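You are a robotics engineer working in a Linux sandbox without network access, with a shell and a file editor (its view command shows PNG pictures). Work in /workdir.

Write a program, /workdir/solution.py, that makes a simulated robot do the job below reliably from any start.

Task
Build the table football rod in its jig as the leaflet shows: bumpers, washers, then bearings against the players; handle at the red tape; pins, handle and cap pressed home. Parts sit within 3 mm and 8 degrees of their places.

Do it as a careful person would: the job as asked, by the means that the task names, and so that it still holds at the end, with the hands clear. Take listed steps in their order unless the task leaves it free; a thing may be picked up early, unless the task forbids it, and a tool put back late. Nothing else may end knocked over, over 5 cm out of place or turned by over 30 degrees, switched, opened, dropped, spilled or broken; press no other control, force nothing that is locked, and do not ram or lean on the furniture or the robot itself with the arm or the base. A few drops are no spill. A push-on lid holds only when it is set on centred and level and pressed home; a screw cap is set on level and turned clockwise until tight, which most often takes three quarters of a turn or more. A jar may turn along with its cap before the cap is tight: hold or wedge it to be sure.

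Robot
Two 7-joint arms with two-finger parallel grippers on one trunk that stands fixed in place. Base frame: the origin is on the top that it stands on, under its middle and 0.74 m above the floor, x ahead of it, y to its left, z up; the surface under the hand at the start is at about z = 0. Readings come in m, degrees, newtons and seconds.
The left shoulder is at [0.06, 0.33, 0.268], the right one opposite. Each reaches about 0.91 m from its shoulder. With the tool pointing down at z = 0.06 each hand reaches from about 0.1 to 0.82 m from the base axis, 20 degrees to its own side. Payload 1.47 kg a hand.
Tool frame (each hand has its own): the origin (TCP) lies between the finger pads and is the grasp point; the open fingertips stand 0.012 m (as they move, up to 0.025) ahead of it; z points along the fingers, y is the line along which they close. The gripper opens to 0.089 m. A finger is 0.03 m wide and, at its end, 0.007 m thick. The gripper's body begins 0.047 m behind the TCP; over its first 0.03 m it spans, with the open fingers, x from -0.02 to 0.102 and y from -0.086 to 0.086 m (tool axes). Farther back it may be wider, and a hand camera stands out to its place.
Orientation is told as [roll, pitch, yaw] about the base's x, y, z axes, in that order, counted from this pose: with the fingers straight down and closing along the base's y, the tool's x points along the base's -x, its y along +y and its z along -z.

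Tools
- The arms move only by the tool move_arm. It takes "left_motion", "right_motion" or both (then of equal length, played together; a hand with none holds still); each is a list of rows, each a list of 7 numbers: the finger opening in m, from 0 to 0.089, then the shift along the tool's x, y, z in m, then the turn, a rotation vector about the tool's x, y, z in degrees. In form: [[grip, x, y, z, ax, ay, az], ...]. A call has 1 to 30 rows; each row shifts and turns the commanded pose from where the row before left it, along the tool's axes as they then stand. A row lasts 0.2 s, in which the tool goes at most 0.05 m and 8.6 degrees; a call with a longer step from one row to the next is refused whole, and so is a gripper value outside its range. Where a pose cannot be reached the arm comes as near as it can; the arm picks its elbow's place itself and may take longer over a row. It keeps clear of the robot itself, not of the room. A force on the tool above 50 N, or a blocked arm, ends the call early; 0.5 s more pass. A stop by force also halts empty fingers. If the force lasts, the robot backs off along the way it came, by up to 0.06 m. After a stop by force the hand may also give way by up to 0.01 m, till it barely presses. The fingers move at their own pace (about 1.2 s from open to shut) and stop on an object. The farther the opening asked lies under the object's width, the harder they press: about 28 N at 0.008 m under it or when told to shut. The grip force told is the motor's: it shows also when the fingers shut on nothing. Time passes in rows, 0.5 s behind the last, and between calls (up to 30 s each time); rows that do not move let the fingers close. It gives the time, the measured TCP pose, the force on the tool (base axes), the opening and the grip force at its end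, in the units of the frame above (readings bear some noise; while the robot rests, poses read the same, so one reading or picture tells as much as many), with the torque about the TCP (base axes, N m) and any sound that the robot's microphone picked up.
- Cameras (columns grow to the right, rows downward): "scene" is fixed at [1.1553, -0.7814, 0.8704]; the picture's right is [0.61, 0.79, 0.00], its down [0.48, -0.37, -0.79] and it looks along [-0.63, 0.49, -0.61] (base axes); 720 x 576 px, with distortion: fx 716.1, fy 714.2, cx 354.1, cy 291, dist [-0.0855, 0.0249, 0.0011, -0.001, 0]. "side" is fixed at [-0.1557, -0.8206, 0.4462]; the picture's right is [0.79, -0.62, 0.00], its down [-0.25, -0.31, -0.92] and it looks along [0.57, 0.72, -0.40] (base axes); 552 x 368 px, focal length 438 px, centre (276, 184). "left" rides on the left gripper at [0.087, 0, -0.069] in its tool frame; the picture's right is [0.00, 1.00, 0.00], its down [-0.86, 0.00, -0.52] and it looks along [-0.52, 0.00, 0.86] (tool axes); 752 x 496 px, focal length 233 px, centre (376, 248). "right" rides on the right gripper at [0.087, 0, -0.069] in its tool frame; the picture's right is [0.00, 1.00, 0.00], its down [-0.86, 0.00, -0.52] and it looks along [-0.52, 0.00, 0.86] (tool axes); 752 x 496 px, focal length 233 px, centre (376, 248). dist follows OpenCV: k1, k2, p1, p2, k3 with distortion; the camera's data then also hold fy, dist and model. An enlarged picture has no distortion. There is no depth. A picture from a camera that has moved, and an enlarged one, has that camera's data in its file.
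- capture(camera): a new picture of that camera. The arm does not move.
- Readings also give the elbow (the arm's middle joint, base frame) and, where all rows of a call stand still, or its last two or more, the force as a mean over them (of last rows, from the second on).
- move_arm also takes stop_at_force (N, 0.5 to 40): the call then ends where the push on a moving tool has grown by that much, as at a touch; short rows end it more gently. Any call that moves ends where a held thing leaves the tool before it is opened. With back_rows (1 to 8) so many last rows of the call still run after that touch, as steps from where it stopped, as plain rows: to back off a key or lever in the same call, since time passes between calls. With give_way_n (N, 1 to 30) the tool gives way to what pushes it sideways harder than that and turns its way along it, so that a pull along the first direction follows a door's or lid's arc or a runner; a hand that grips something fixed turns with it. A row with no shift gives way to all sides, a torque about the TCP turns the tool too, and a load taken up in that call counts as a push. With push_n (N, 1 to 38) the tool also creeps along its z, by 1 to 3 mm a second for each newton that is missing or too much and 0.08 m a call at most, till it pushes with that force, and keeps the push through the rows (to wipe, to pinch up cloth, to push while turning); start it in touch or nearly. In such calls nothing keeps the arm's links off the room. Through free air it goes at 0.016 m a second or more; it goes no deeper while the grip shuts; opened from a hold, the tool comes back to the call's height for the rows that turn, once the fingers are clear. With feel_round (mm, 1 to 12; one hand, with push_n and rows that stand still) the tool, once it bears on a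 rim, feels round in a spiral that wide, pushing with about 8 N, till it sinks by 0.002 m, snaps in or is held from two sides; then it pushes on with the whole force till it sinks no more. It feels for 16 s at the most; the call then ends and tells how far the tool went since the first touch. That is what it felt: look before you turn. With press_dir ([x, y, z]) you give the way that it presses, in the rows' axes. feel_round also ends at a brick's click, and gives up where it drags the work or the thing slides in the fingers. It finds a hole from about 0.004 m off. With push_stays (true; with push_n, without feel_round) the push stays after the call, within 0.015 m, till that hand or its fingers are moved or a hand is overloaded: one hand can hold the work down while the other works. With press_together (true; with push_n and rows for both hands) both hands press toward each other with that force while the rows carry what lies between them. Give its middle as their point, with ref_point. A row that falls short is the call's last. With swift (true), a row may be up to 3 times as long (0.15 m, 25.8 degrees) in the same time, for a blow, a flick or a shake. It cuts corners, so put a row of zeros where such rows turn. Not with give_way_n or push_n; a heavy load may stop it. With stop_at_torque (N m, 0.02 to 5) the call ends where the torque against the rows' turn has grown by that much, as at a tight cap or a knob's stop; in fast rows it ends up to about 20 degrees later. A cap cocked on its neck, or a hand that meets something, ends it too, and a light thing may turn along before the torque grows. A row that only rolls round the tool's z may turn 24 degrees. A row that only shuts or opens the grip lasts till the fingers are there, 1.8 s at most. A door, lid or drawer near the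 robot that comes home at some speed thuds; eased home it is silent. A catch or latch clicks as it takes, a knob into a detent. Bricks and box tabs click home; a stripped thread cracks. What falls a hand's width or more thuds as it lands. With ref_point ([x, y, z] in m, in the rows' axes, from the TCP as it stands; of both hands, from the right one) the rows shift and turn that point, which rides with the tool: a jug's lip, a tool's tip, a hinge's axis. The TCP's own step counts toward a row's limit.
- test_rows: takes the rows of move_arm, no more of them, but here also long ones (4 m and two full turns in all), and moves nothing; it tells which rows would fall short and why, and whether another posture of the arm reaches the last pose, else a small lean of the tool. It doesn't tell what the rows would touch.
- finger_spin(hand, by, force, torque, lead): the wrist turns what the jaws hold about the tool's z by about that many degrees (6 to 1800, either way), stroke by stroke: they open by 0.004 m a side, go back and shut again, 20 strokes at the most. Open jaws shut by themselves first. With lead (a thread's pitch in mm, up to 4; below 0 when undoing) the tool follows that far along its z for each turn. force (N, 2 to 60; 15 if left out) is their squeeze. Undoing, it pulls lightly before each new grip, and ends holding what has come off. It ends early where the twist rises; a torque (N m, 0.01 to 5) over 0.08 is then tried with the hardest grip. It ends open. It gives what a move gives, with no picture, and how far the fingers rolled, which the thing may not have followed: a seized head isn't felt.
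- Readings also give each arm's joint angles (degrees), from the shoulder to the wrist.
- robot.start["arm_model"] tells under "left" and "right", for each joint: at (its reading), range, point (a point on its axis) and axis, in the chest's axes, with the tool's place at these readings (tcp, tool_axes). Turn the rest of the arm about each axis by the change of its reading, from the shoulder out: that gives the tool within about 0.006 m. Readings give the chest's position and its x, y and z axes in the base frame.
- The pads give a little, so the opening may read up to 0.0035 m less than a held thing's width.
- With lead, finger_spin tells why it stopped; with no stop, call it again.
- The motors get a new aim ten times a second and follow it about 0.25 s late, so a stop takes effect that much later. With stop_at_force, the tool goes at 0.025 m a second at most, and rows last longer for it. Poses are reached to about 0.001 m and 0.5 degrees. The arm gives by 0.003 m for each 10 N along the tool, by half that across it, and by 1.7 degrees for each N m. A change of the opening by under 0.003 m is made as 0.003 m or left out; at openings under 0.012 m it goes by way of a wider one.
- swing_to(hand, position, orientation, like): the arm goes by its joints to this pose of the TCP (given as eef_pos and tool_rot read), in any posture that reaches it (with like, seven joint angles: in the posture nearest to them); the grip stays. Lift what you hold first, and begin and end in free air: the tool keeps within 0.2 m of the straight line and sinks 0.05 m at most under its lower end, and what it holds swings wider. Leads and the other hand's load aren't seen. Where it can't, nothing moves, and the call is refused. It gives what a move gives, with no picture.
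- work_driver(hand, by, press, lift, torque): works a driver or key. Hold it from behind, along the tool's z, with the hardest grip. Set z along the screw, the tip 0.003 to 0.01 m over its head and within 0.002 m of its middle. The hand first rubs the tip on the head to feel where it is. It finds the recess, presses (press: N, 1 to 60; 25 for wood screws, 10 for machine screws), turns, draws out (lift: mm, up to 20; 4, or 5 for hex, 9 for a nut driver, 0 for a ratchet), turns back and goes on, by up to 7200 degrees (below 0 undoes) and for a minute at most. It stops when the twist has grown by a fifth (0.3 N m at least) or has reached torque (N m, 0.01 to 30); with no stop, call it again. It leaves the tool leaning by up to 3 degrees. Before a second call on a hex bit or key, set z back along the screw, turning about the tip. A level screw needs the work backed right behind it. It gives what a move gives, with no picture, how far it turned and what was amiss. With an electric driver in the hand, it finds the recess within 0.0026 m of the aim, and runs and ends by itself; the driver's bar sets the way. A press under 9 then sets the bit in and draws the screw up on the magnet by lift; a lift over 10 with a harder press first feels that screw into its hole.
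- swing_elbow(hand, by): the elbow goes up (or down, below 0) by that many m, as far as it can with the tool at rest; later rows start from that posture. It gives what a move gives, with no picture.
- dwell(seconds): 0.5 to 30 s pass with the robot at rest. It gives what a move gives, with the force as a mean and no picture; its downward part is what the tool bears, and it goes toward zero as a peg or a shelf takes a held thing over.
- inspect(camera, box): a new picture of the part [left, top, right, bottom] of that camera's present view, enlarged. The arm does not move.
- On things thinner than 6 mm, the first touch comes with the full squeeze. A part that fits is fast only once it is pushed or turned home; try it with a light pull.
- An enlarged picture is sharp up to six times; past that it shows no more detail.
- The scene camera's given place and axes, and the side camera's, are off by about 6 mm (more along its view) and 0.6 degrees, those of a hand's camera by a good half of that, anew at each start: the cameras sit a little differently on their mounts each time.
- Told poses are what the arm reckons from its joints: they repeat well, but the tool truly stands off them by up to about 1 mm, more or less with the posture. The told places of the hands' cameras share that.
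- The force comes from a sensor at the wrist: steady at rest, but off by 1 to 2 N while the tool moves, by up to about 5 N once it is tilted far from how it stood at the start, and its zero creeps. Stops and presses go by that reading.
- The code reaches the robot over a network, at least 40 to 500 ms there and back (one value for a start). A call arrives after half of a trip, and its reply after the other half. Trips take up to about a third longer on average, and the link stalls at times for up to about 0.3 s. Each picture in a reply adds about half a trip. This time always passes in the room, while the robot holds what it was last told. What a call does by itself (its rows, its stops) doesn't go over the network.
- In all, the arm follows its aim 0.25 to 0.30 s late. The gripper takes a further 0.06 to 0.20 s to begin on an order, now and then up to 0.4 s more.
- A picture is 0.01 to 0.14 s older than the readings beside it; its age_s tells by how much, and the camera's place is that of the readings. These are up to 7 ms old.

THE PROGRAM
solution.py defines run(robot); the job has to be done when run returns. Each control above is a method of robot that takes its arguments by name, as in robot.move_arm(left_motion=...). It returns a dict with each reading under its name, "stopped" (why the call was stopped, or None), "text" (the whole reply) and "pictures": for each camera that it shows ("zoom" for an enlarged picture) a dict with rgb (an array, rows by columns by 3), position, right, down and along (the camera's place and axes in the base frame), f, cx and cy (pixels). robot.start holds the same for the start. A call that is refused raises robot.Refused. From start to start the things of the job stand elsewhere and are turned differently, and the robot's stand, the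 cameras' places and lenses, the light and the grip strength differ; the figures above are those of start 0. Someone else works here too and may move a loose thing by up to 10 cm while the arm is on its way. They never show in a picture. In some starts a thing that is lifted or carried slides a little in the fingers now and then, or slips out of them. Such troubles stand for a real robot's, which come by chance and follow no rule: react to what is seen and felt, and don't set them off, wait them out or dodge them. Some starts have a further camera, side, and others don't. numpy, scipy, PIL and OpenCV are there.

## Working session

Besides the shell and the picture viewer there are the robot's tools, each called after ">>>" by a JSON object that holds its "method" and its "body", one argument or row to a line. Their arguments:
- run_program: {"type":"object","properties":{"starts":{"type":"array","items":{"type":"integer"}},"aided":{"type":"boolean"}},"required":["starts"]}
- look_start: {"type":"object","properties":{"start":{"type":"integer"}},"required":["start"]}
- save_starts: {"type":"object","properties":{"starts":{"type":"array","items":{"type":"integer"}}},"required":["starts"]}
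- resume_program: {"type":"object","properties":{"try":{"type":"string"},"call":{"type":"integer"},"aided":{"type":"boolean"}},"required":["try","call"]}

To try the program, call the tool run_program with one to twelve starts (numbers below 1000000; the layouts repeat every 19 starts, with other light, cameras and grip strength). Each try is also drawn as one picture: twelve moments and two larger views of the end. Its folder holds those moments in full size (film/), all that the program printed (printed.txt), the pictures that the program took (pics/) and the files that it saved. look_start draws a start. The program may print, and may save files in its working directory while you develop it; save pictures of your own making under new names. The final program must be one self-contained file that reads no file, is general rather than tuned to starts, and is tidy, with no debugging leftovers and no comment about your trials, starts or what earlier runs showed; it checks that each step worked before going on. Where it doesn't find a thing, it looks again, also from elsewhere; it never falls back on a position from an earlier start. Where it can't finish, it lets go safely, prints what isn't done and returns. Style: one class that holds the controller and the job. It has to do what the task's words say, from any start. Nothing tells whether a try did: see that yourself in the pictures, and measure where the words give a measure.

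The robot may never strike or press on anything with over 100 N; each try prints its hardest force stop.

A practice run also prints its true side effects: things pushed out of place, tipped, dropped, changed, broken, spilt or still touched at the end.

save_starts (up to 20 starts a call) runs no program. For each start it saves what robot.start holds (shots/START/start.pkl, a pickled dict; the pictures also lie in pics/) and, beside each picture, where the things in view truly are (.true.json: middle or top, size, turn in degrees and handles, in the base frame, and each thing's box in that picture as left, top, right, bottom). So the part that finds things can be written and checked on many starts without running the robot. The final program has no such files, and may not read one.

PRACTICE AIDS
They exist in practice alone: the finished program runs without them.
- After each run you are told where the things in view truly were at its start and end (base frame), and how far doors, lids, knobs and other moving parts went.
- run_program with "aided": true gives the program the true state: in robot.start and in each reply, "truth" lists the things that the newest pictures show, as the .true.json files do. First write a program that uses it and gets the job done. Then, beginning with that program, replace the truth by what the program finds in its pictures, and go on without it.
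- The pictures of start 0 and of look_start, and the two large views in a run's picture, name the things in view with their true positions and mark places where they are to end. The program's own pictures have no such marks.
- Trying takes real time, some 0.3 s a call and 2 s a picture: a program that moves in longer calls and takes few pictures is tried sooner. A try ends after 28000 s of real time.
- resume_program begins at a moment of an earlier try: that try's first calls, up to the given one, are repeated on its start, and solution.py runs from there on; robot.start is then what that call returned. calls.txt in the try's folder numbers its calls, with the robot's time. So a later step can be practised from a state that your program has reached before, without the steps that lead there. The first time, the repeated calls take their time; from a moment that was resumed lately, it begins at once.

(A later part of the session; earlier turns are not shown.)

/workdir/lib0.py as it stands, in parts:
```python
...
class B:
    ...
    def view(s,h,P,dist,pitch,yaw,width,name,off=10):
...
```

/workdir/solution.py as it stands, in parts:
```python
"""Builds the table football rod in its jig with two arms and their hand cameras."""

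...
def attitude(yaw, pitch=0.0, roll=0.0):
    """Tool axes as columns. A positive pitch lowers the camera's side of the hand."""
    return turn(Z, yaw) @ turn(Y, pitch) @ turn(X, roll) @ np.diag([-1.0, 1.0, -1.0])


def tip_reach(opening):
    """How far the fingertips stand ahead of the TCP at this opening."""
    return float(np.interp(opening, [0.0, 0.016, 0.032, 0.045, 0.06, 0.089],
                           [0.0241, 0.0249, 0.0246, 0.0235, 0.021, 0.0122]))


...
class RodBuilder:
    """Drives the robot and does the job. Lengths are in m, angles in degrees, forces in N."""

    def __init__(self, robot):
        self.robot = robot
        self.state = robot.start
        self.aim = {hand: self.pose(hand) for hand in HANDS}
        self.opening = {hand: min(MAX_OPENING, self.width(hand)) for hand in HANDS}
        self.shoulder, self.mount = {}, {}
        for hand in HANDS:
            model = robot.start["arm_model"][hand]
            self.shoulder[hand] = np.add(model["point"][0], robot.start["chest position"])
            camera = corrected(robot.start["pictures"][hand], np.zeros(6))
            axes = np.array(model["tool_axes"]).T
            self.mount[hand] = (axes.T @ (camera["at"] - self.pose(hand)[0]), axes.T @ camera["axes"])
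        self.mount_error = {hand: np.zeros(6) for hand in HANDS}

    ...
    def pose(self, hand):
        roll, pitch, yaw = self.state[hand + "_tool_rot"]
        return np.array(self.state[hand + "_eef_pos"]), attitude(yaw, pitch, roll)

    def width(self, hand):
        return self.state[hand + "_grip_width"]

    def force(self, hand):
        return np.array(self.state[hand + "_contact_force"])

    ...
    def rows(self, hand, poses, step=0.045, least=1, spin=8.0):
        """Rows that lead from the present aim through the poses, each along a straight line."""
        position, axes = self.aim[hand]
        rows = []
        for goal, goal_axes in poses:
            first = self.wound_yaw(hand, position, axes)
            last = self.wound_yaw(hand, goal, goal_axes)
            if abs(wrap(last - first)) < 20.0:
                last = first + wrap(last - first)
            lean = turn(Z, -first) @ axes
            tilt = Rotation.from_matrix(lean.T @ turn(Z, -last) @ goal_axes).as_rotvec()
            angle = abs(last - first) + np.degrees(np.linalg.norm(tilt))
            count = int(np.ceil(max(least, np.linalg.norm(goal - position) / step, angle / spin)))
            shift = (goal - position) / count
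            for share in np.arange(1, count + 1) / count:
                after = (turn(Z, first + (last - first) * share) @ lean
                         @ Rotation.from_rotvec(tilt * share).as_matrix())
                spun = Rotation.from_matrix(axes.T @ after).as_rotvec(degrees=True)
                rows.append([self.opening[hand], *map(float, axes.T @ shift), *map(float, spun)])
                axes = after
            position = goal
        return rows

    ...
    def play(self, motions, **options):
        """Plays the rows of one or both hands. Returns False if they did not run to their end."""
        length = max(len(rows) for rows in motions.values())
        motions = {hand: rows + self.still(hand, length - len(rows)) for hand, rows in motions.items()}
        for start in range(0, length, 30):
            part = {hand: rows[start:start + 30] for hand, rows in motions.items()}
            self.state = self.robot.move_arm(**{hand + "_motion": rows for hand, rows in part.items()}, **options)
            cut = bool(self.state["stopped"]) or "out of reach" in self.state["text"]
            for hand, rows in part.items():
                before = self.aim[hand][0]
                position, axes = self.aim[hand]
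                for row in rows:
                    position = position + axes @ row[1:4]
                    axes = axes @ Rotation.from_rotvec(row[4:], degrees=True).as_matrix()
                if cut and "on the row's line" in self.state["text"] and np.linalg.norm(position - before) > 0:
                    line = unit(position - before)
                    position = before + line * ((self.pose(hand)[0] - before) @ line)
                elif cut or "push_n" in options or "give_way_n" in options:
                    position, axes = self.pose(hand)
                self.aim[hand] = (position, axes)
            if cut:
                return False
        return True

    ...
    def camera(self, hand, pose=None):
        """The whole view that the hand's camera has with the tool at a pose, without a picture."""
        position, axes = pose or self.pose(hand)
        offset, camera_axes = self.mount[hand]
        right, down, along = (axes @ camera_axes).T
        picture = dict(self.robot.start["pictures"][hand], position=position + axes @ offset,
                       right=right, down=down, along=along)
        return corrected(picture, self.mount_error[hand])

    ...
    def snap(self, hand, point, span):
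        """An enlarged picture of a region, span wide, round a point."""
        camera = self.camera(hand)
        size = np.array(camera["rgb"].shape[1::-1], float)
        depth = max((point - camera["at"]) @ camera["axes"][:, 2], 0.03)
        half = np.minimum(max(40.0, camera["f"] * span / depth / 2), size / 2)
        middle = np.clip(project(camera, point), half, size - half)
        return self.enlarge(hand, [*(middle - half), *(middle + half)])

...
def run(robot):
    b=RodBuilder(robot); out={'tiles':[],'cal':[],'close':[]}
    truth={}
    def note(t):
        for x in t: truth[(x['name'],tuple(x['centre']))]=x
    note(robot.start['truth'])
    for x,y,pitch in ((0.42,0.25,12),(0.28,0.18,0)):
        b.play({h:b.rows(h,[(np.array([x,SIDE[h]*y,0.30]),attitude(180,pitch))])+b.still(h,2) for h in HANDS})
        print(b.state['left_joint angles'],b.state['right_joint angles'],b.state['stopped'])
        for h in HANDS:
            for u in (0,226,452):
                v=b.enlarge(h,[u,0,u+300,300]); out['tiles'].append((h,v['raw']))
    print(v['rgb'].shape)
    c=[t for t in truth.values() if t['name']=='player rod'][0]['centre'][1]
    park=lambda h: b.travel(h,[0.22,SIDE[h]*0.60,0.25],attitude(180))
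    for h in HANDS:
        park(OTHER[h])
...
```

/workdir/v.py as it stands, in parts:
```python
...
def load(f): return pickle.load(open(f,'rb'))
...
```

View /workdir/pics/m0.png

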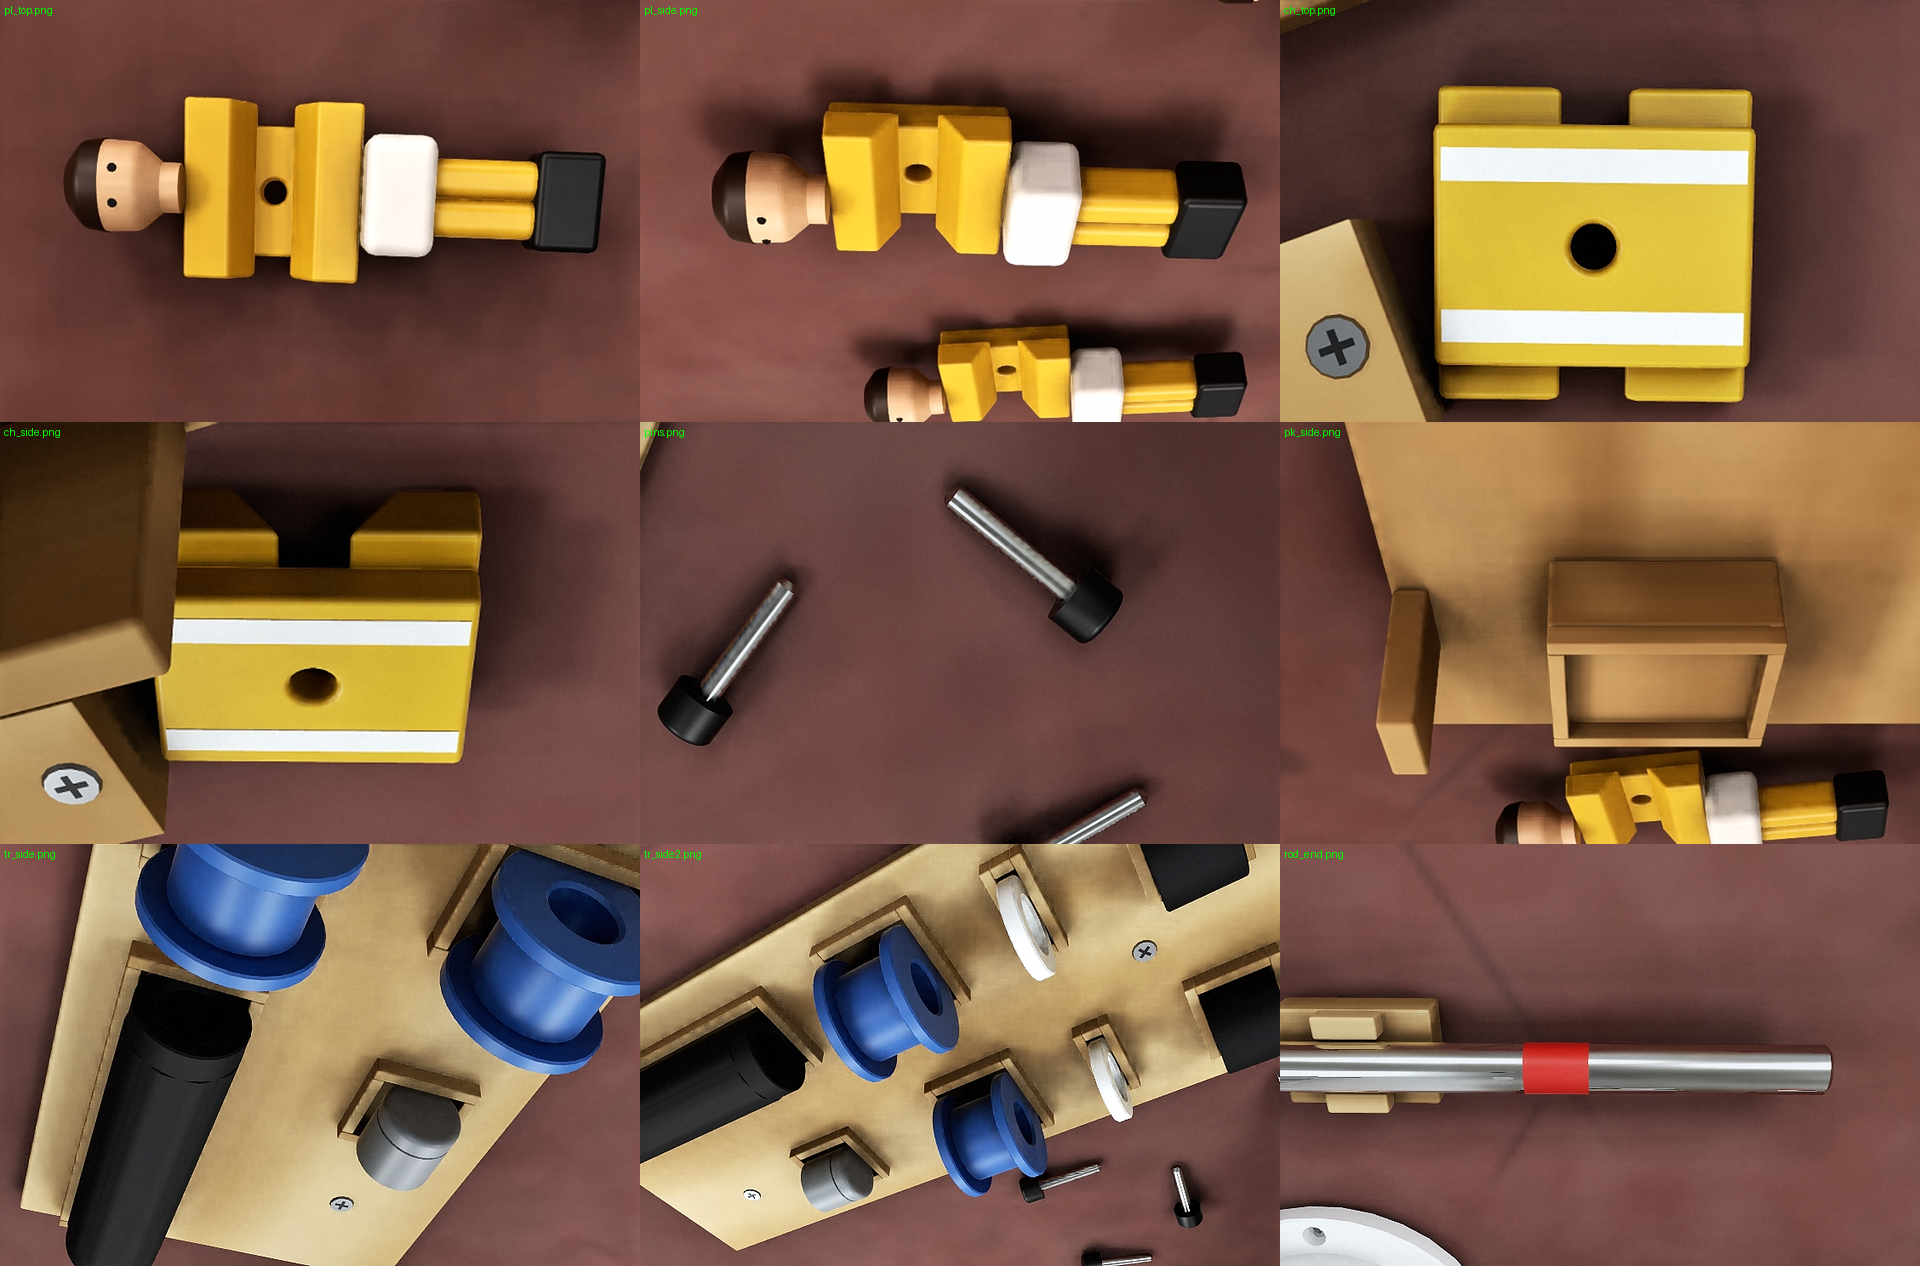

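```bash
cd /workdir && cat > tr.py <<'E'
import json,glob,numpy as np
def truth(s):
    T={}
    for f in glob.glob(f'/workdir/shots/{s}/pics/*.true.json'):
        for t in json.load(open(f))['things']: T[(t['name'],tuple(t['centre']))]=t
    return list(T.values())
E
python3 -c "
from tr import *
for s in range(19):
    T={ (t['name'],tuple(t['centre'])):t for t in truth(s)+truth([k for k in range(100,119) if k%19==s][0])}.values()
    c=[t for t in T if t['name']=='player rod'][0]['centre'][1]
    o=''
    for n in ('football player','player chest','push pin'):
        o+=' |'+' '.join('%d,%d/%d%s'%(t['centre'][0]*1e3,t['centre'][1]*1e3,t['yaw'],'*' if min(np.hypot(t['centre'][0]-.06,abs(t['centre'][1])-.33),9)<.21 else '') for t in T if t['name']==n)
    print(s,int(c*1e3),o)
"
```

```text
0 -70  |297,191/-80 390,269/-92 366,362/-84 |409,-60/160 125,84/155 454,-184/79 |572,-318/173 611,-364/61
1 -70  |438,199/-93 430,268/-97 413,335/90 |303,251/52 119,-30/-13 449,-74/-114 |402,-10/129 222,-249/-77*
2 -120  |381,153/-87 367,235/-96 528,382/160 366,235/-96 |592,162/-164 408,-3/-168 450,-238/-22 |233,-396/176* 229,-353/-141*
3 -70  |475,200/-107 375,283/-82 361,359/95 |405,127/-94 461,-121/-74 424,40/0 |106,36/129 484,-232/-34
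4 30  |363,270/-116 459,374/-70 294,487/-109 |447,73/-115 253,273/-142* 304,-214/-50 |81,-58/29 323,-271/115
5 -120  |421,150/-90 386,216/-84 309,324/-72 |587,168/146 422,-2/-139 421,-87/-37 |316,103/-7 225,-299/-79* 83,-87/-34
6 -20  |454,263/-86 430,324/-89 306,421/-85 |252,312/95* 295,222/18 439,184/-92 |387,-101/69 290,-337/-90
7 -70  |422,207/-81 485,299/-72 266,349/-157* |393,44/-85 263,211/81 320,222/3 |223,-140/54 441,-86/151
8 -70  |408,132/-149 413,252/-84 382,397/73 |245,181/41 261,288/12* 397,-41/-27 |442,-98/-178 107,-211/54*
9 -70  |463,200/-94 396,267/-85 371,340/-88 |438,132/-47 238,167/88 433,26/60 |378,-72/98 368,-312/156
10 -120  |416,122/-87 430,225/-88 332,311/-77 |580,147/-87 266,162/-13 425,0/19 |222,-15/60 258,-350/-26*
11 -70  |422,166/-74 259,271/29* 443,280/-86 |546,219/-90 455,80/128 456,-97/-18 546,220/-90 |224,-177/-62 231,152/22
12 -70  |422,160/173 418,281/-96 397,374/-117 |460,-181/125 285,299/18 407,6/131 |447,-64/-18 575,-355/82
13 -70  |464,194/-92 471,269/-108 384,362/-71 |258,294/4* 438,125/-50 453,-127/-60 |455,41/-41 247,-328/-35*
14 -170  |408,83/-100 444,195/-71 278,213/-85 |270,126/-168 460,-299/8 521,107/121 |229,54/-174 140,-440/93*
15 -70  |272,237/34 412,262/113 377,362/-95 |478,426/166 399,178/-93 424,-38/162 |227,23/-97 222,-252/-109*
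16 -70  |412,203/90 401,280/-97 406,356/-94 |295,187/-29 414,-25/17 528,197/-154 |383,-109/88 418,39/138
17 -70  |445,199/-75 472,293/-85 296,301/27 |411,31/-120 320,182/-57 453,-88/150 320,183/-57 |136,-152/20* 353,-466/48
18 -120  |353,146/-105 368,221/-91 532,272/-115 |87,-39/104 426,21/23 139,66/-88 |154,-131/162 250,-443/90
```

```bash
cd /workdir && cat > src/a_head.py <<'E'
"""Builds the table football rod in its jig with two arms and their hand cameras."""

from types import SimpleNamespace

import cv2
import numpy as np
from scipy.optimize import least_squares, minimize
from scipy.spatial.transform import Rotation

HANDS = ("left", "right")
SIDE = {"left": 1.0, "right": -1.0}
OTHER = {"left": "right", "right": "left"}
X, Y, Z = np.eye(3)
MM = 0.001
MAX_OPENING = 0.089


def unit(vector):
    return np.asarray(vector, float) / np.linalg.norm(vector)


def turn(axis, degrees):
    return Rotation.from_rotvec(np.multiply.outer(degrees, unit(axis)), degrees=True).as_matrix()


def heading(vector):
    return np.degrees(np.arctan2(vector[..., 1], vector[..., 0]))


def wrap(degrees, period=360.0):
    return (degrees + period / 2) % period - period / 2


def attitude(yaw, pitch=0.0, roll=0.0):
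    """Tool axes as columns. A positive pitch lowers the camera's side of the hand."""
    return turn(Z, yaw) @ turn(Y, pitch) @ turn(X, roll) @ np.diag([-1.0, 1.0, -1.0])


def frame(position=(0.0, 0.0, 0.0), axes=np.eye(3)):
    """A pose, or a stack of them, as 4 by 4 matrices."""
    position = np.asarray(position, float)
    pose = np.zeros(np.broadcast_shapes(position.shape[:-1], axes.shape[:-2]) + (4, 4))
    pose[..., :3, :3], pose[..., :3, 3], pose[..., 3, 3] = axes, position, 1.0
    return pose


def spot(pose):
    return pose[..., :3, 3]


def axis(pose, index):
    return pose[..., :3, index]


def placed(pose, points):
    """Points of a frame, told in the frame that its pose is told in."""
    return np.asarray(points, float) @ np.swapaxes(pose[..., :3, :3], -1, -2) + (
        spot(pose)[..., None, :] if pose.ndim > 2 else spot(pose))


def inverse(pose):
    return np.linalg.inv(pose)


def shifted(pose, offset):
    return frame(offset) @ pose


def angle_between(first, second):
    return float(np.degrees(np.linalg.norm(Rotation.from_matrix(first[:3, :3].T @ second[:3, :3]).as_rotvec())))


def tip_reach(opening):
    """How far the fingertips stand ahead of the TCP at this opening."""
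    return float(np.interp(opening, [0.0, 0.016, 0.032, 0.045, 0.06, 0.089],
                           [0.0241, 0.0249, 0.0246, 0.0235, 0.021, 0.0122]))


def lattice(low, high, spacing):
    """Points on the faces of a box."""
    lines = [np.linspace(a, b, int(np.ceil(abs(b - a) / spacing)) + 1) for a, b in zip(low, high)]
    points = np.stack(np.meshgrid(*lines), -1).reshape(-1, 3)
    return points[(np.isclose(points, low) | np.isclose(points, high)).any(1)]


def hand_cloud(opening):
    """Points on the gripper in the tool frame, and the room that each of them needs."""
    half, tip = opening / 2 / MM, tip_reach(opening) / MM
    finger = [((-11, half, tip - 4), (11, half + 7, tip), 5, 0),
              ((-15, half, tip - 34), (15, half + 7, tip - 4), 8, 0),
              ((-9, half + 7, tip - 42), (9, half + 13.5, tip - 8), 9, 0),
              ((-14, half + 4, tip - 58), (14, half + 22, tip - 42), 14, 2),
              ((-16, 10, -47), (16, 52 + half * 0.6, tip - 58), 20, 3),
              ((-22, 10, -77), (30, 66 + half * 0.45, -47), 26, 4),
              ((30, 12, -100), (102, 46, -50), 25, 4),
              ((-43, 12, -150), (43, 45, -64), 29, 4)]
    points = [lattice(low, high, spacing) for low, high, spacing, _ in finger]
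    room = np.concatenate([np.full(len(part), row[3]) for part, row in zip(points, finger)])
    points = np.concatenate(points)
    return np.concatenate([points, points * [1, -1, 1]]) * MM, np.tile(room, 2) * MM


def project(view, points):
    local = (np.asarray(points, float) - spot(view.pose)) @ view.pose[:3, :3]
    return view.centre + view.f * local[..., :2] / np.maximum(local[..., 2:], 1e-4)


def sight(view, pixels):
    flat = (np.asarray(pixels, float) - view.centre) / view.f
    return np.concatenate([flat, np.ones_like(flat[..., :1])], -1) @ view.pose[:3, :3].T


def on_plane(view, pixels, origin, normal=Z):
    """Where the lines of sight meet a plane."""
    rays, eye = sight(view, pixels), spot(view.pose)
    return eye + rays * (((origin - eye) @ normal) / (rays @ normal))[..., None]


def twist(values):
    """The pose that a shift and a rotation vector stand for."""
    return frame(values[:3], Rotation.from_rotvec(values[3:]).as_matrix())


def told_pose(picture):
    axes = np.column_stack([picture["right"], picture["down"], picture["along"]])
    return frame(picture["position"], Rotation.from_matrix(axes).as_matrix())

E
cat > src/b_shapes.py <<'E'

# The drawings of the parts and fixtures, in mm: colour, form, and the ranges along x, y and z.
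# A "drum" is round about x.
def block(colour, x, y, z):
    ranges = [(-side, side) if np.isscalar(side) else side for side in (x, y, z)]
    return colour, "block", np.array(ranges, float).T * MM


def drum(colour, x, radius, z=0.0):
    return colour, "drum", block(colour, x, radius, (z - radius, z + radius))[2]


PITCH = 0.170
DRAWINGS = {
    "player": [block("yellow", 20, 15, (0, 6)), block("yellow", (6, 20), 20, (6, 14)),
               block("yellow", (-20, -6), 20, (6, 14)), block("white", (-36, -20.5), 13, (5, 23)),
               block("yellow", (-58, -36), 8, (10, 18)), block("black", (-73, -58), 11, (4, 26)),
               drum("skin", (22, 45), 11, 14)],
    "chest": [block("yellow", (6, 20), 20, (0, 8)), block("yellow", (-20, -6), 20, (0, 8)),
              block("yellow", 20, 15, (8, 14))],
    "pin": [drum("black", 4.5, 6), drum("steel", (4.5, 32), 2.3)],
    "bumper": [drum("black", 11, 13)],
    "washer": [drum("white", 2.5, 14.5)],
    "bearing": [drum("blue", (-14, -10), 19.5), drum("blue", 10, 14), drum("blue", (10, 14), 19.5)],
    "cap": [drum("grey", 11, 11)],
    "handle": [drum("black", 58, 15)],
    "rod": [drum("steel", 440, 7.5)],
    "rest": [block("wood", 20, 25, (0, 14)), block("wood", 14, 10, (14, 28))],
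    "jig": [block("wood", (-73, 60), 215, (0, 12))]
           + [block("wood", 24, (y - 19, y + 19), (12, 30)) for y in (-170, 0, 170)]
           + [block("wood", (51, 59), (y - 10, y + 10), (12, 47)) for y in (-170, 0, 170)],
    "tray": [block("wood", 66, 142, (0, 9))],
    "pin block": [block("wood", 14, 60, (0, 25))],
}

E
cat > src/c_motion.py <<'E'

class RodBuilder:
    """Drives the robot and does the job. Lengths are in m, angles in degrees, forces in N."""

    def __init__(self, robot):
        self.robot = robot
        self.state = robot.start
        self.arms = robot.start["arm_model"]
        self.chest = np.array(robot.start["chest position"])
        self.aim = {hand: self.pose(hand) for hand in HANDS}
        self.opening = {hand: min(MAX_OPENING, self.width(hand)) for hand in HANDS}
        self.shoulder = {hand: self.chest + self.arms[hand]["point"][0] for hand in HANDS}
        self.mount, self.lens = {}, {}
        for hand in HANDS:
            picture = robot.start["pictures"][hand]
            tool = frame(spot(self.pose(hand)), np.array(self.arms[hand]["tool_axes"]).T)
            self.mount[hand] = inverse(tool) @ told_pose(picture)
            self.lens[hand] = picture["f"], np.array([picture["cx"], picture["cy"]]), picture["rgb"].shape[1::-1]
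        self.mount_error = {hand: np.eye(4) for hand in HANDS}
        self.things = []
        self.held = {hand: None for hand in HANDS}
        self.walls = [(frame([*self.chest[:2], 0.3]), np.array([0.045, 0.045, 0.3]))]
        for hand in HANDS:
            for yaw in (0.0, 30.0, 60.0):
                foot = self.shoulder[hand] * [1, 1, 0]
                self.walls.append((frame(foot, turn(Z, yaw)), np.array([0.047, 0.047, 0.33])))

    # ------------------------------------------------------------------ readings

    def pose(self, hand):
        roll, pitch, yaw = self.state[hand + "_tool_rot"]
        return frame(self.state[hand + "_eef_pos"], attitude(yaw, pitch, roll))

    def joints(self, hand):
        return np.array(self.state[hand + "_joint angles"], float)

    def width(self, hand):
        return self.state[hand + "_grip_width"]

    def force(self, hand):
        return np.array(self.state[hand + "_contact_force"])

    # ------------------------------------------------------------------ kinematics and clearance

    def chain(self, hand, angles):
        """The tool's poses, and each joint's point and axis, for rows of joint angles."""
        arm = self.arms[hand]
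        pose = frame(np.tile(self.chest, (len(angles), 1)))
        points, spins = [], []
        for point, spin, change in zip(arm["point"], arm["axis"], (angles - arm["at"]).T):
            points.append(placed(pose, [point])[:, 0])
            spins.append(pose[:, :3, :3] @ unit(spin))
            swing = turn(spin, change)
            pose = pose @ frame(point - swing @ point, swing)
        tool = Rotation.from_matrix(np.array(arm["tool_axes"]).T).as_matrix()
        return pose @ frame(arm["tcp"], tool), np.stack(points, 1), np.stack(spins, 1)

    def postures(self, hand, poses, seeds=None):
        """Joint angles with the elbow up for tool poses, and the degrees left to the nearest stop."""
        if seeds is None:
            seeds = np.tile([0.0, 0.0, 0.0, 125.0, 0.0, 55.0, 0.0], (len(poses), 1))
            wrist = spot(poses) - 0.2 * axis(poses, 2) - self.shoulder[hand]
            seeds[:, 0] = heading(wrist) * self.arms[hand]["axis"][0][2]
            tool, _, spins = self.chain(hand, seeds)
            across = np.einsum("ni,ni->n", np.cross(axis(tool, 1), axis(poses, 1)), spins[:, 6])
            seeds[:, 6] = np.degrees(np.arctan2(across, np.einsum("ni,ni->n", axis(tool, 1), axis(poses, 1))))
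        angles = np.array(seeds, float)
        low, high = np.array(self.arms[hand]["range"]).T
        for _ in range(30):
            tool, points, spins = self.chain(hand, angles)
            tilt = Rotation.from_matrix(poses[:, :3, :3] @ tool[:, :3, :3].swapaxes(1, 2)).as_rotvec()
            error = np.hstack([spot(poses) - spot(tool), 0.3 * tilt])
            lever = np.concatenate([np.cross(spins, spot(tool)[:, None] - points), 0.3 * spins], 2)
            solver = lever @ np.linalg.inv(lever.swapaxes(1, 2) @ lever + 1e-4 * np.eye(6))
            wish = np.radians(angles) * [0, 0, -0.5, 0, 0, 0, 0]
            rest = error - np.einsum("nji,nj->ni", lever, wish)
            step = wish + np.einsum("nji,ni->nj", solver, rest)
            angles += np.degrees(step / np.maximum(1.0, np.abs(step).max(1, keepdims=True) / 0.4))
            angles[:, 6] = wrap(angles[:, 6])
            angles[:, :6] = np.clip(angles[:, :6], low[:6], high[:6])
        spare = np.minimum(angles - low, high - angles)
        spare[:, 3] = np.minimum(spare[:, 3], angles[:, 3] - 25.0)
        return angles, np.where(np.linalg.norm(error, axis=1) < 0.002, spare.min(1), -90.0)

    def boxes(self, skip=()):
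        """Everything that stands in the room, as poses and half sizes."""
        loose = [thing for thing in self.things if not any(thing is other for other in skip)]
        return self.walls + [(thing.pose @ frame(span.mean(0)), (span[1] - span[0]) / 2)
                             for thing in loose for _, _, span in DRAWINGS[thing.kind]]

    def clearance(self, clouds, room, skip=(), enough=0.03):
        """How much more than its room each cloud of points keeps from the things in the room."""
        least = np.full(len(clouds), enough)
        reach = enough + np.max(room)
        low, high = clouds.min(1) - reach, clouds.max(1) + reach
        for pose, half in self.boxes(skip):
            extent = np.abs(pose[:3, :3]) @ half
            near = ((spot(pose) + extent > low) & (spot(pose) - extent < high)).all(1)
            if near.any():
                outside = np.abs((clouds[near] - spot(pose)) @ pose[:3, :3]) - half
                distance = np.sqrt((np.maximum(outside, 0.0) ** 2).sum(2)) + np.minimum(outside.max(2), 0.0)
                least[near] = np.minimum(least[near], (distance - room).min(1))
        return least

    def arm_clearance(self, hand, angles, opening, skip=(), load=()):
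        """The same for the forearm, the hand and points that the hand carries, table included."""
        tool, points, spins = self.chain(hand, angles)
        local, room = hand_cloud(opening)
        local = np.concatenate([local, np.reshape(load, (-1, 3))])
        room = np.concatenate([room, np.zeros(len(load))])
        elbow, wrist, flange = points[:, 3], points[:, 5], spot(tool) - 0.24 * axis(tool, 2)
        links = [elbow + (wrist - elbow) * share for share in np.linspace(0.3, 1.0, 7)]
        links += [flange, flange + 0.05 * axis(tool, 2), flange + 0.09 * axis(tool, 2)]
        clouds = np.concatenate([placed(tool, local), np.stack(links, 1)], 1)
        room = np.concatenate([room, np.full(len(links), 0.058)])
        over_table = (clouds[:, :, 2] - room)[:, room > 0].min(1)
        return np.minimum(self.clearance(clouds, room, skip), over_table)

    def rate(self, hand, poses, opening, skip=(), ample=0.006):
        """Marks tool poses from 1 (roomy and well in reach) down to below 0 (not possible)."""
        angles, spare = self.postures(hand, poses)
        marks = np.minimum((spare - 4.0) / 14.0, 1.0)
        able = marks > 0
        if able.any():
            free = np.minimum(self.arm_clearance(hand, angles[able], opening, skip) / ample, 1.0)
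            marks[able] = np.minimum(marks[able], free) * 0.8 + 0.1 * (marks[able] + free) * (free > 0)
        return marks

    # ------------------------------------------------------------------ moves

    def rows(self, hand, poses, step=0.04, least=1):
        """Rows that lead from the present aim through the poses, each along a straight line."""
        here, rows = self.aim[hand], []
        for goal in poses:
            change = inverse(here) @ goal
            spin = Rotation.from_matrix(change[:3, :3]).as_rotvec(degrees=True)
            count = int(np.ceil(max(least, np.linalg.norm(spot(change)) / step, np.linalg.norm(spin) / 8.0)))
            for share in np.arange(count) / count:
                shift = Rotation.from_rotvec(-spin * share, degrees=True).apply(spot(change)) / count
                rows.append([self.opening[hand], *map(float, shift), *map(float, spin / count)])
            here = goal
        return rows

    def still(self, hand, count=1):
        return [[self.opening[hand]] + [0.0] * 6] * count

    def play(self, motions, **options):
        """Plays the rows of one or both hands. Returns False if they did not run to their end."""
        length = max(len(rows) for rows in motions.values())
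        motions = {hand: rows + self.still(hand, length - len(rows)) for hand, rows in motions.items()}
        for start in range(0, length, 30):
            part = {hand: rows[start:start + 30] for hand, rows in motions.items()}
            self.state = self.robot.move_arm(**{hand + "_motion": rows for hand, rows in part.items()}, **options)
            cut = bool(self.state["stopped"]) or "out of reach" in self.state["text"]
            for hand, rows in part.items():
                before = after = self.aim[hand]
                for row in rows:
                    after = after @ twist([*row[1:4], *np.radians(row[4:])])
                way = spot(after) - spot(before)
                if cut and "on the row's line" in self.state["text"] and np.linalg.norm(way) > 1e-6:
                    after = shifted(before, unit(way) * ((spot(self.pose(hand)) - spot(before)) @ unit(way)))
                elif cut or "push_n" in options or "give_way_n" in options:
                    after = self.pose(hand)
                self.aim[hand] = after
            if cut:
                return False
        return True

    def move(self, hand, pose, step=0.04, rest=0, **options):
        return self.play({hand: self.rows(hand, [pose], step) + self.still(hand, rest)}, **options)

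    def shift(self, hand, offset, **options):
        return self.move(hand, shifted(self.aim[hand], offset), **options)

    def settle(self, hand, pose, within=0.0003):
        """Moves to a pose and takes out what the joints' friction leaves of the way."""
        self.move(hand, pose, step=0.02, rest=2)
        for _ in range(3):
            error = spot(pose) - spot(self.pose(hand))
            if np.linalg.norm(error) < within or np.linalg.norm(error) > 0.004:
                break
            self.shift(hand, error * 0.8, rest=1)

    def set_grip(self, hand, opening):
        self.opening[hand] = float(np.clip(opening, 0.0, MAX_OPENING))
        self.play({hand: self.still(hand)})

    def swing(self, hand, pose, angles):
        roll, pitch, yaw = Rotation.from_matrix(pose[:3, :3] @ np.diag([-1.0, 1.0, -1.0])).as_euler("xyz", degrees=True)
        self.state = self.robot.swing_to(hand=hand, position=spot(pose).tolist(),
                                         orientation=[roll, pitch, yaw], like=angles.tolist())
        self.aim[hand] = self.pose(hand) if self.state["stopped"] else pose
        return not self.state["stopped"]

    def route(self, hand, goal):
        """Postures that lead to a goal posture with the arm and its load clear of the room."""
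        ends = np.array([self.joints(hand), goal])
        poses = self.chain(hand, ends)[0]
        load, skip = (), ()
        if self.held[hand]:
            thing, grasp = self.held[hand]
            load = placed(inverse(grasp), np.concatenate([lattice(*span, 0.03) for _, _, span in DRAWINGS[thing.kind]]))
            skip = (thing,)
        wanted = min(0.02, self.arm_clearance(hand, ends, self.opening[hand], skip, load).min() - 0.002)
        best = -np.inf, None
        for rise, hub in ((0, 0), (0, 0.12), (0.04, 0), (0.04, 0.16), (0.1, 0), (0.08, 0.22), (0.15, 0.3)):
            stops = list(ends)
            if rise:
                raised, spare = self.postures(hand, shifted(poses, Z * rise), ends)
                stops[1:1] = list(raised[spare > 0])
            if hub:
                middle = ends.mean(0)[None]
                pose = self.chain(hand, middle)[0]
                outward = (spot(pose)[0] - self.shoulder[hand]) * [1, 1, 0]
                pose[0, :3, 3] += unit(outward) * (np.clip(np.linalg.norm(outward), 0.27, 0.42) - np.linalg.norm(outward))
                pose[0, 2, 3] = max(hub, spot(poses)[:, 2].mean())
                middle, spare = self.postures(hand, pose, middle)
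                stops[len(stops) // 2:len(stops) // 2] = list(middle[spare > 0])
            way = np.concatenate([np.linspace(a, b, 3 + int(np.abs(b - a).max() / 4)) for a, b in zip(stops, stops[1:])])
            free = self.arm_clearance(hand, way, self.opening[hand], skip, load).min()
            if free > best[0]:
                best = free, stops
            if free >= wanted:
                break
        return best[1]

    def travel(self, hand, pose):
        """Goes through free air to a pose, by the joints, in hops that stay near a checked path."""
        stops = self.route(hand, self.postures(hand, pose[None])[0][0])
        hops = []
        for first, last in zip(stops, stops[1:]):
            count = int(np.ceil(np.max(np.abs(last - first) / [50, 50, 50, 60, 90, 90, 170])))
            hops += list(np.linspace(first, last, max(count, 1) + 1)[1:])
        for angles, via in zip(hops, [*self.chain(hand, np.array(hops))[0][:-1], pose]):
            if not self.swing(hand, via, angles):
                return False
        return True

    def park(self, hand):
        pose = frame(self.shoulder[hand] * [1, 1, 0] + [0.12, SIDE[hand] * 0.27, 0.27], attitude(180 + SIDE[hand] * 60))
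        if np.linalg.norm(spot(self.pose(hand)) - spot(pose)) > 0.02:
            self.travel(hand, pose)

    # ------------------------------------------------------------------ cameras

    def camera(self, hand, pose=None):
        """The whole view that the hand's camera has with the tool at a pose, without a picture."""
        f, centre, size = self.lens[hand]
        pose = self.pose(hand) if pose is None else pose
        return SimpleNamespace(f=f, centre=centre - 0.5, size=np.array(size, float),
                               pose=pose @ self.mount[hand] @ self.mount_error[hand])

    def enlarge(self, hand, box):
        picture = self.robot.inspect(camera=hand, box=[int(round(edge)) for edge in box])["pictures"]["zoom"]
        return SimpleNamespace(hand=hand, rgb=picture["rgb"], f=picture["f"], told=told_pose(picture),
                               centre=np.array([picture["cx"], picture["cy"]]) - 0.5,
                               size=np.array(picture["rgb"].shape[1::-1], float),
                               pose=told_pose(picture) @ self.mount_error[hand])

    def snap(self, hand, point, span):
        """An enlarged picture of a region, span wide, round a point."""
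        camera = self.camera(hand)
        depth = max((point - spot(camera.pose)) @ axis(camera.pose, 2), 0.03)
        half = np.minimum(max(40.0, camera.f * span / depth / 2), camera.size / 2)
        middle = np.clip(project(camera, point), half, camera.size - half)
        return self.enlarge(hand, [*(middle - half), *(middle + half)])

    def viewpoint(self, hand, point, distance, yaw, slant=0.0):
        """Tool poses whose camera sees a point from this far, slant degrees off the plumb line."""
        axes = attitude(yaw, 12.0 - slant)
        line = axes @ turn(Y, -12.0) @ Z
        return frame(point - line * distance - axes @ spot(self.mount[hand]), axes)
E
cat > build.sh <<'E'
#!/bin/bash
# build.sh [dev files...]  -> solution.py
cd /workdir; cat src/[a-y]_*.py "$@" > solution.py; python3 -m py_compile solution.py
E
chmod +x build.sh
cat > off.py <<'E'
# offline: a builder on a saved start
import glob,pickle,time,sys
for _f in sorted(glob.glob('/workdir/src/[a-y]_*.py')): _src=globals().get('_src','')+open(_f).read()
exec(compile(_src,'/workdir/solution.py','exec'))
np.set_printoptions(precision=4,suppress=True,linewidth=160)
def builder(s=0): return RodBuilder(SimpleNamespace(start=pickle.load(open(f'/workdir/shots/{s}/start.pkl','rb'))))
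E
python3 -c "
exec(open('off.py').read())
b=builder()
print(len(hand_cloud(.05)[0]))
for h in HANDS: print(b.chain(h,b.joints(h)[None])[0][0]-b.pose(h))
P=frame([.3,-.1,.05],attitude(np.arange(0,360,30.)))
t=time.time(); a,s=b.postures('right',P); print(np.round(np.c_[a,s]),time.time()-t)
P=frame([.31,-.07,.08],attitude(np.arange(0,360,30.),-75))
t=time.time(); a,s=b.postures('right',P); print(np.round(np.c_[a,s]),time.time()-t)
print(b.rate('right',P,.02))
tool,pts,sp=b.chain('right',a[3:4]); print(placed(inverse(tool[0]),pts[0]))
"
```

```text
556
[[ 0.     -0.001  -0.0001  0.0003]
 [-0.001  -0.      0.0006  0.0006]
 [ 0.0001  0.0006  0.     -0.    ]
 [ 0.      0.      0.      0.    ]]
[[-0.     -0.0003 -0.      0.0003]
 [-0.0003 -0.     -0.0013  0.0004]
 [ 0.     -0.0013  0.      0.0003]
 [ 0.      0.      0.      0.    ]]
[[  44.   -5.    0.  157.    0.   28. -136.   24.]
 [  44.   -5.    0.  157.    0.   28. -166.    9.]
 [  44.   -5.    0.  157.    0.   28.  164.   11.]
 [  44.   -5.    0.  157.    0.   28.  134.   24.]
 [  44.   -5.    0.  157.    0.   28.  104.   24.]
 [  44.   -5.    0.  157.    0.   28.   74.   24.]
 [  44.   -5.    0.  157.    0.   28.   44.   24.]
 [  44.   -5.    0.  157.    0.   28.   14.   24.]
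 [  44.   -5.    0.  157.    0.   28.  -16.   24.]
 [  44.   -5.    0.  157.    0.   28.  -46.   24.]
 [  44.   -5.    0.  157.    0.   28.  -76.   24.]
 [  44.   -5.    0.  157.    0.   28. -106.   24.]] 0.014503002166748047
[[  83.   13.    0.  158.  -95.   74.  -10.   23.]
 [   5. -116.  129.  177.  -19.  -48.  -28.  -90.]
 [  92. -116. -133.  178.    8.  -51.   36.  -90.]
 [  10.   12.   -0.  159.   97.   74.    9.   22.]
 [  10.   24.   -0.  138.   66.   82.   17.   43.]
 [  17.   36.    0.  116.   45.   95.   20.   65.]
 [  27.   47.    0.   94.   28.  110.   18.   68.]
 [  39.   55.    0.   79.   10.  121.    8.   54.]
 [  52.   55.   -0.   78.   -9.  122.   -7.   53.]
 [  65.   48.   -0.   93.  -26.  111.  -17.   67.]
 [  75.   36.   -0.  114.  -43.   96.  -20.   67.]
 [  82.   24.    0.  137.  -64.   83.  -18.   44.]] 0.013444185256958008
[-2.1995 -6.7143 -6.7143 -1.2778 -1.2778 -1.2778 -1.2778 -1.2778 -1.2778 -1.2778 -1.2778 -1.2778]
[[-0.1144  0.2498 -0.2996]
 [-0.1144  0.2498 -0.2996]
 [-0.3938  0.1886 -0.3636]
 [-0.3853  0.1381 -0.3523]
 [-0.0751  0.0117 -0.2467]
 [-0.0751  0.0117 -0.2467]
 [-0.     -0.     -0.1498]]
```

```bash
cd /workdir && sed -i "s/A positive pitch lowers the camera's side/A positive pitch raises the camera's side/" src/a_head.py && python3 -c "
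exec(open('off.py').read())
b=builder()
P=frame([.31,-.07,.085],attitude(np.arange(0,360,30.),75))
t=time.time(); a,s=b.postures('right',P); print(np.round(np.c_[a,s]),time.time()-t)
print(b.rate('right',P,.02))
print(b.chain('right',a)[1][:,5])
"
```

```text
[[  27.   46.    0.   94.   28.  111. -162.   13.]
 [  39.   54.    0.   79.   10.  122. -172.    3.]
 [  52.   54.   -0.   78.   -9.  122.  173.    2.]
 [  65.   47.   -0.   93.  -26.  112.  163.   12.]
 [  75.   36.   -0.  114.  -43.   97.  159.   16.]
 [  82.   24.    0.  137.  -64.   83.  162.   13.]
 [  83.   12.    0.  158.  -94.   74.  169.    6.]
 [   3. -116.  128.  178.  -20.  -49.  151.  -90.]
 [  93. -116. -131.  178.    9.  -52. -144.  -90.]
 [  10.   11.   -0.  160.   97.   74. -170.    5.]
 [  10.   23.   -0.  139.   66.   82. -162.   13.]
 [  17.   35.    0.  116.   45.   96. -159.   16.]] 0.01840043067932129
[ 0.668  -0.087  -0.1609  0.6348  0.8596 -0.5508 -2.1995 -6.7143 -6.7143  0.1554  0.6587  0.8605]
[[ 0.5296 -0.0932  0.2187]
 [ 0.5047  0.0306  0.2215]
 [ 0.4116  0.124   0.2217]
 [ 0.2873  0.1496  0.2188]
 [ 0.1766  0.107   0.2174]
 [ 0.1079  0.0194  0.2185]
 [ 0.091  -0.0839  0.2209]
 [ 0.133  -0.2116  0.2097]
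 [ 0.1612 -0.2424  0.2066]
 [ 0.297  -0.289   0.2211]
 [ 0.3999 -0.2717  0.2187]
 [ 0.487  -0.2033  0.2174]]
```

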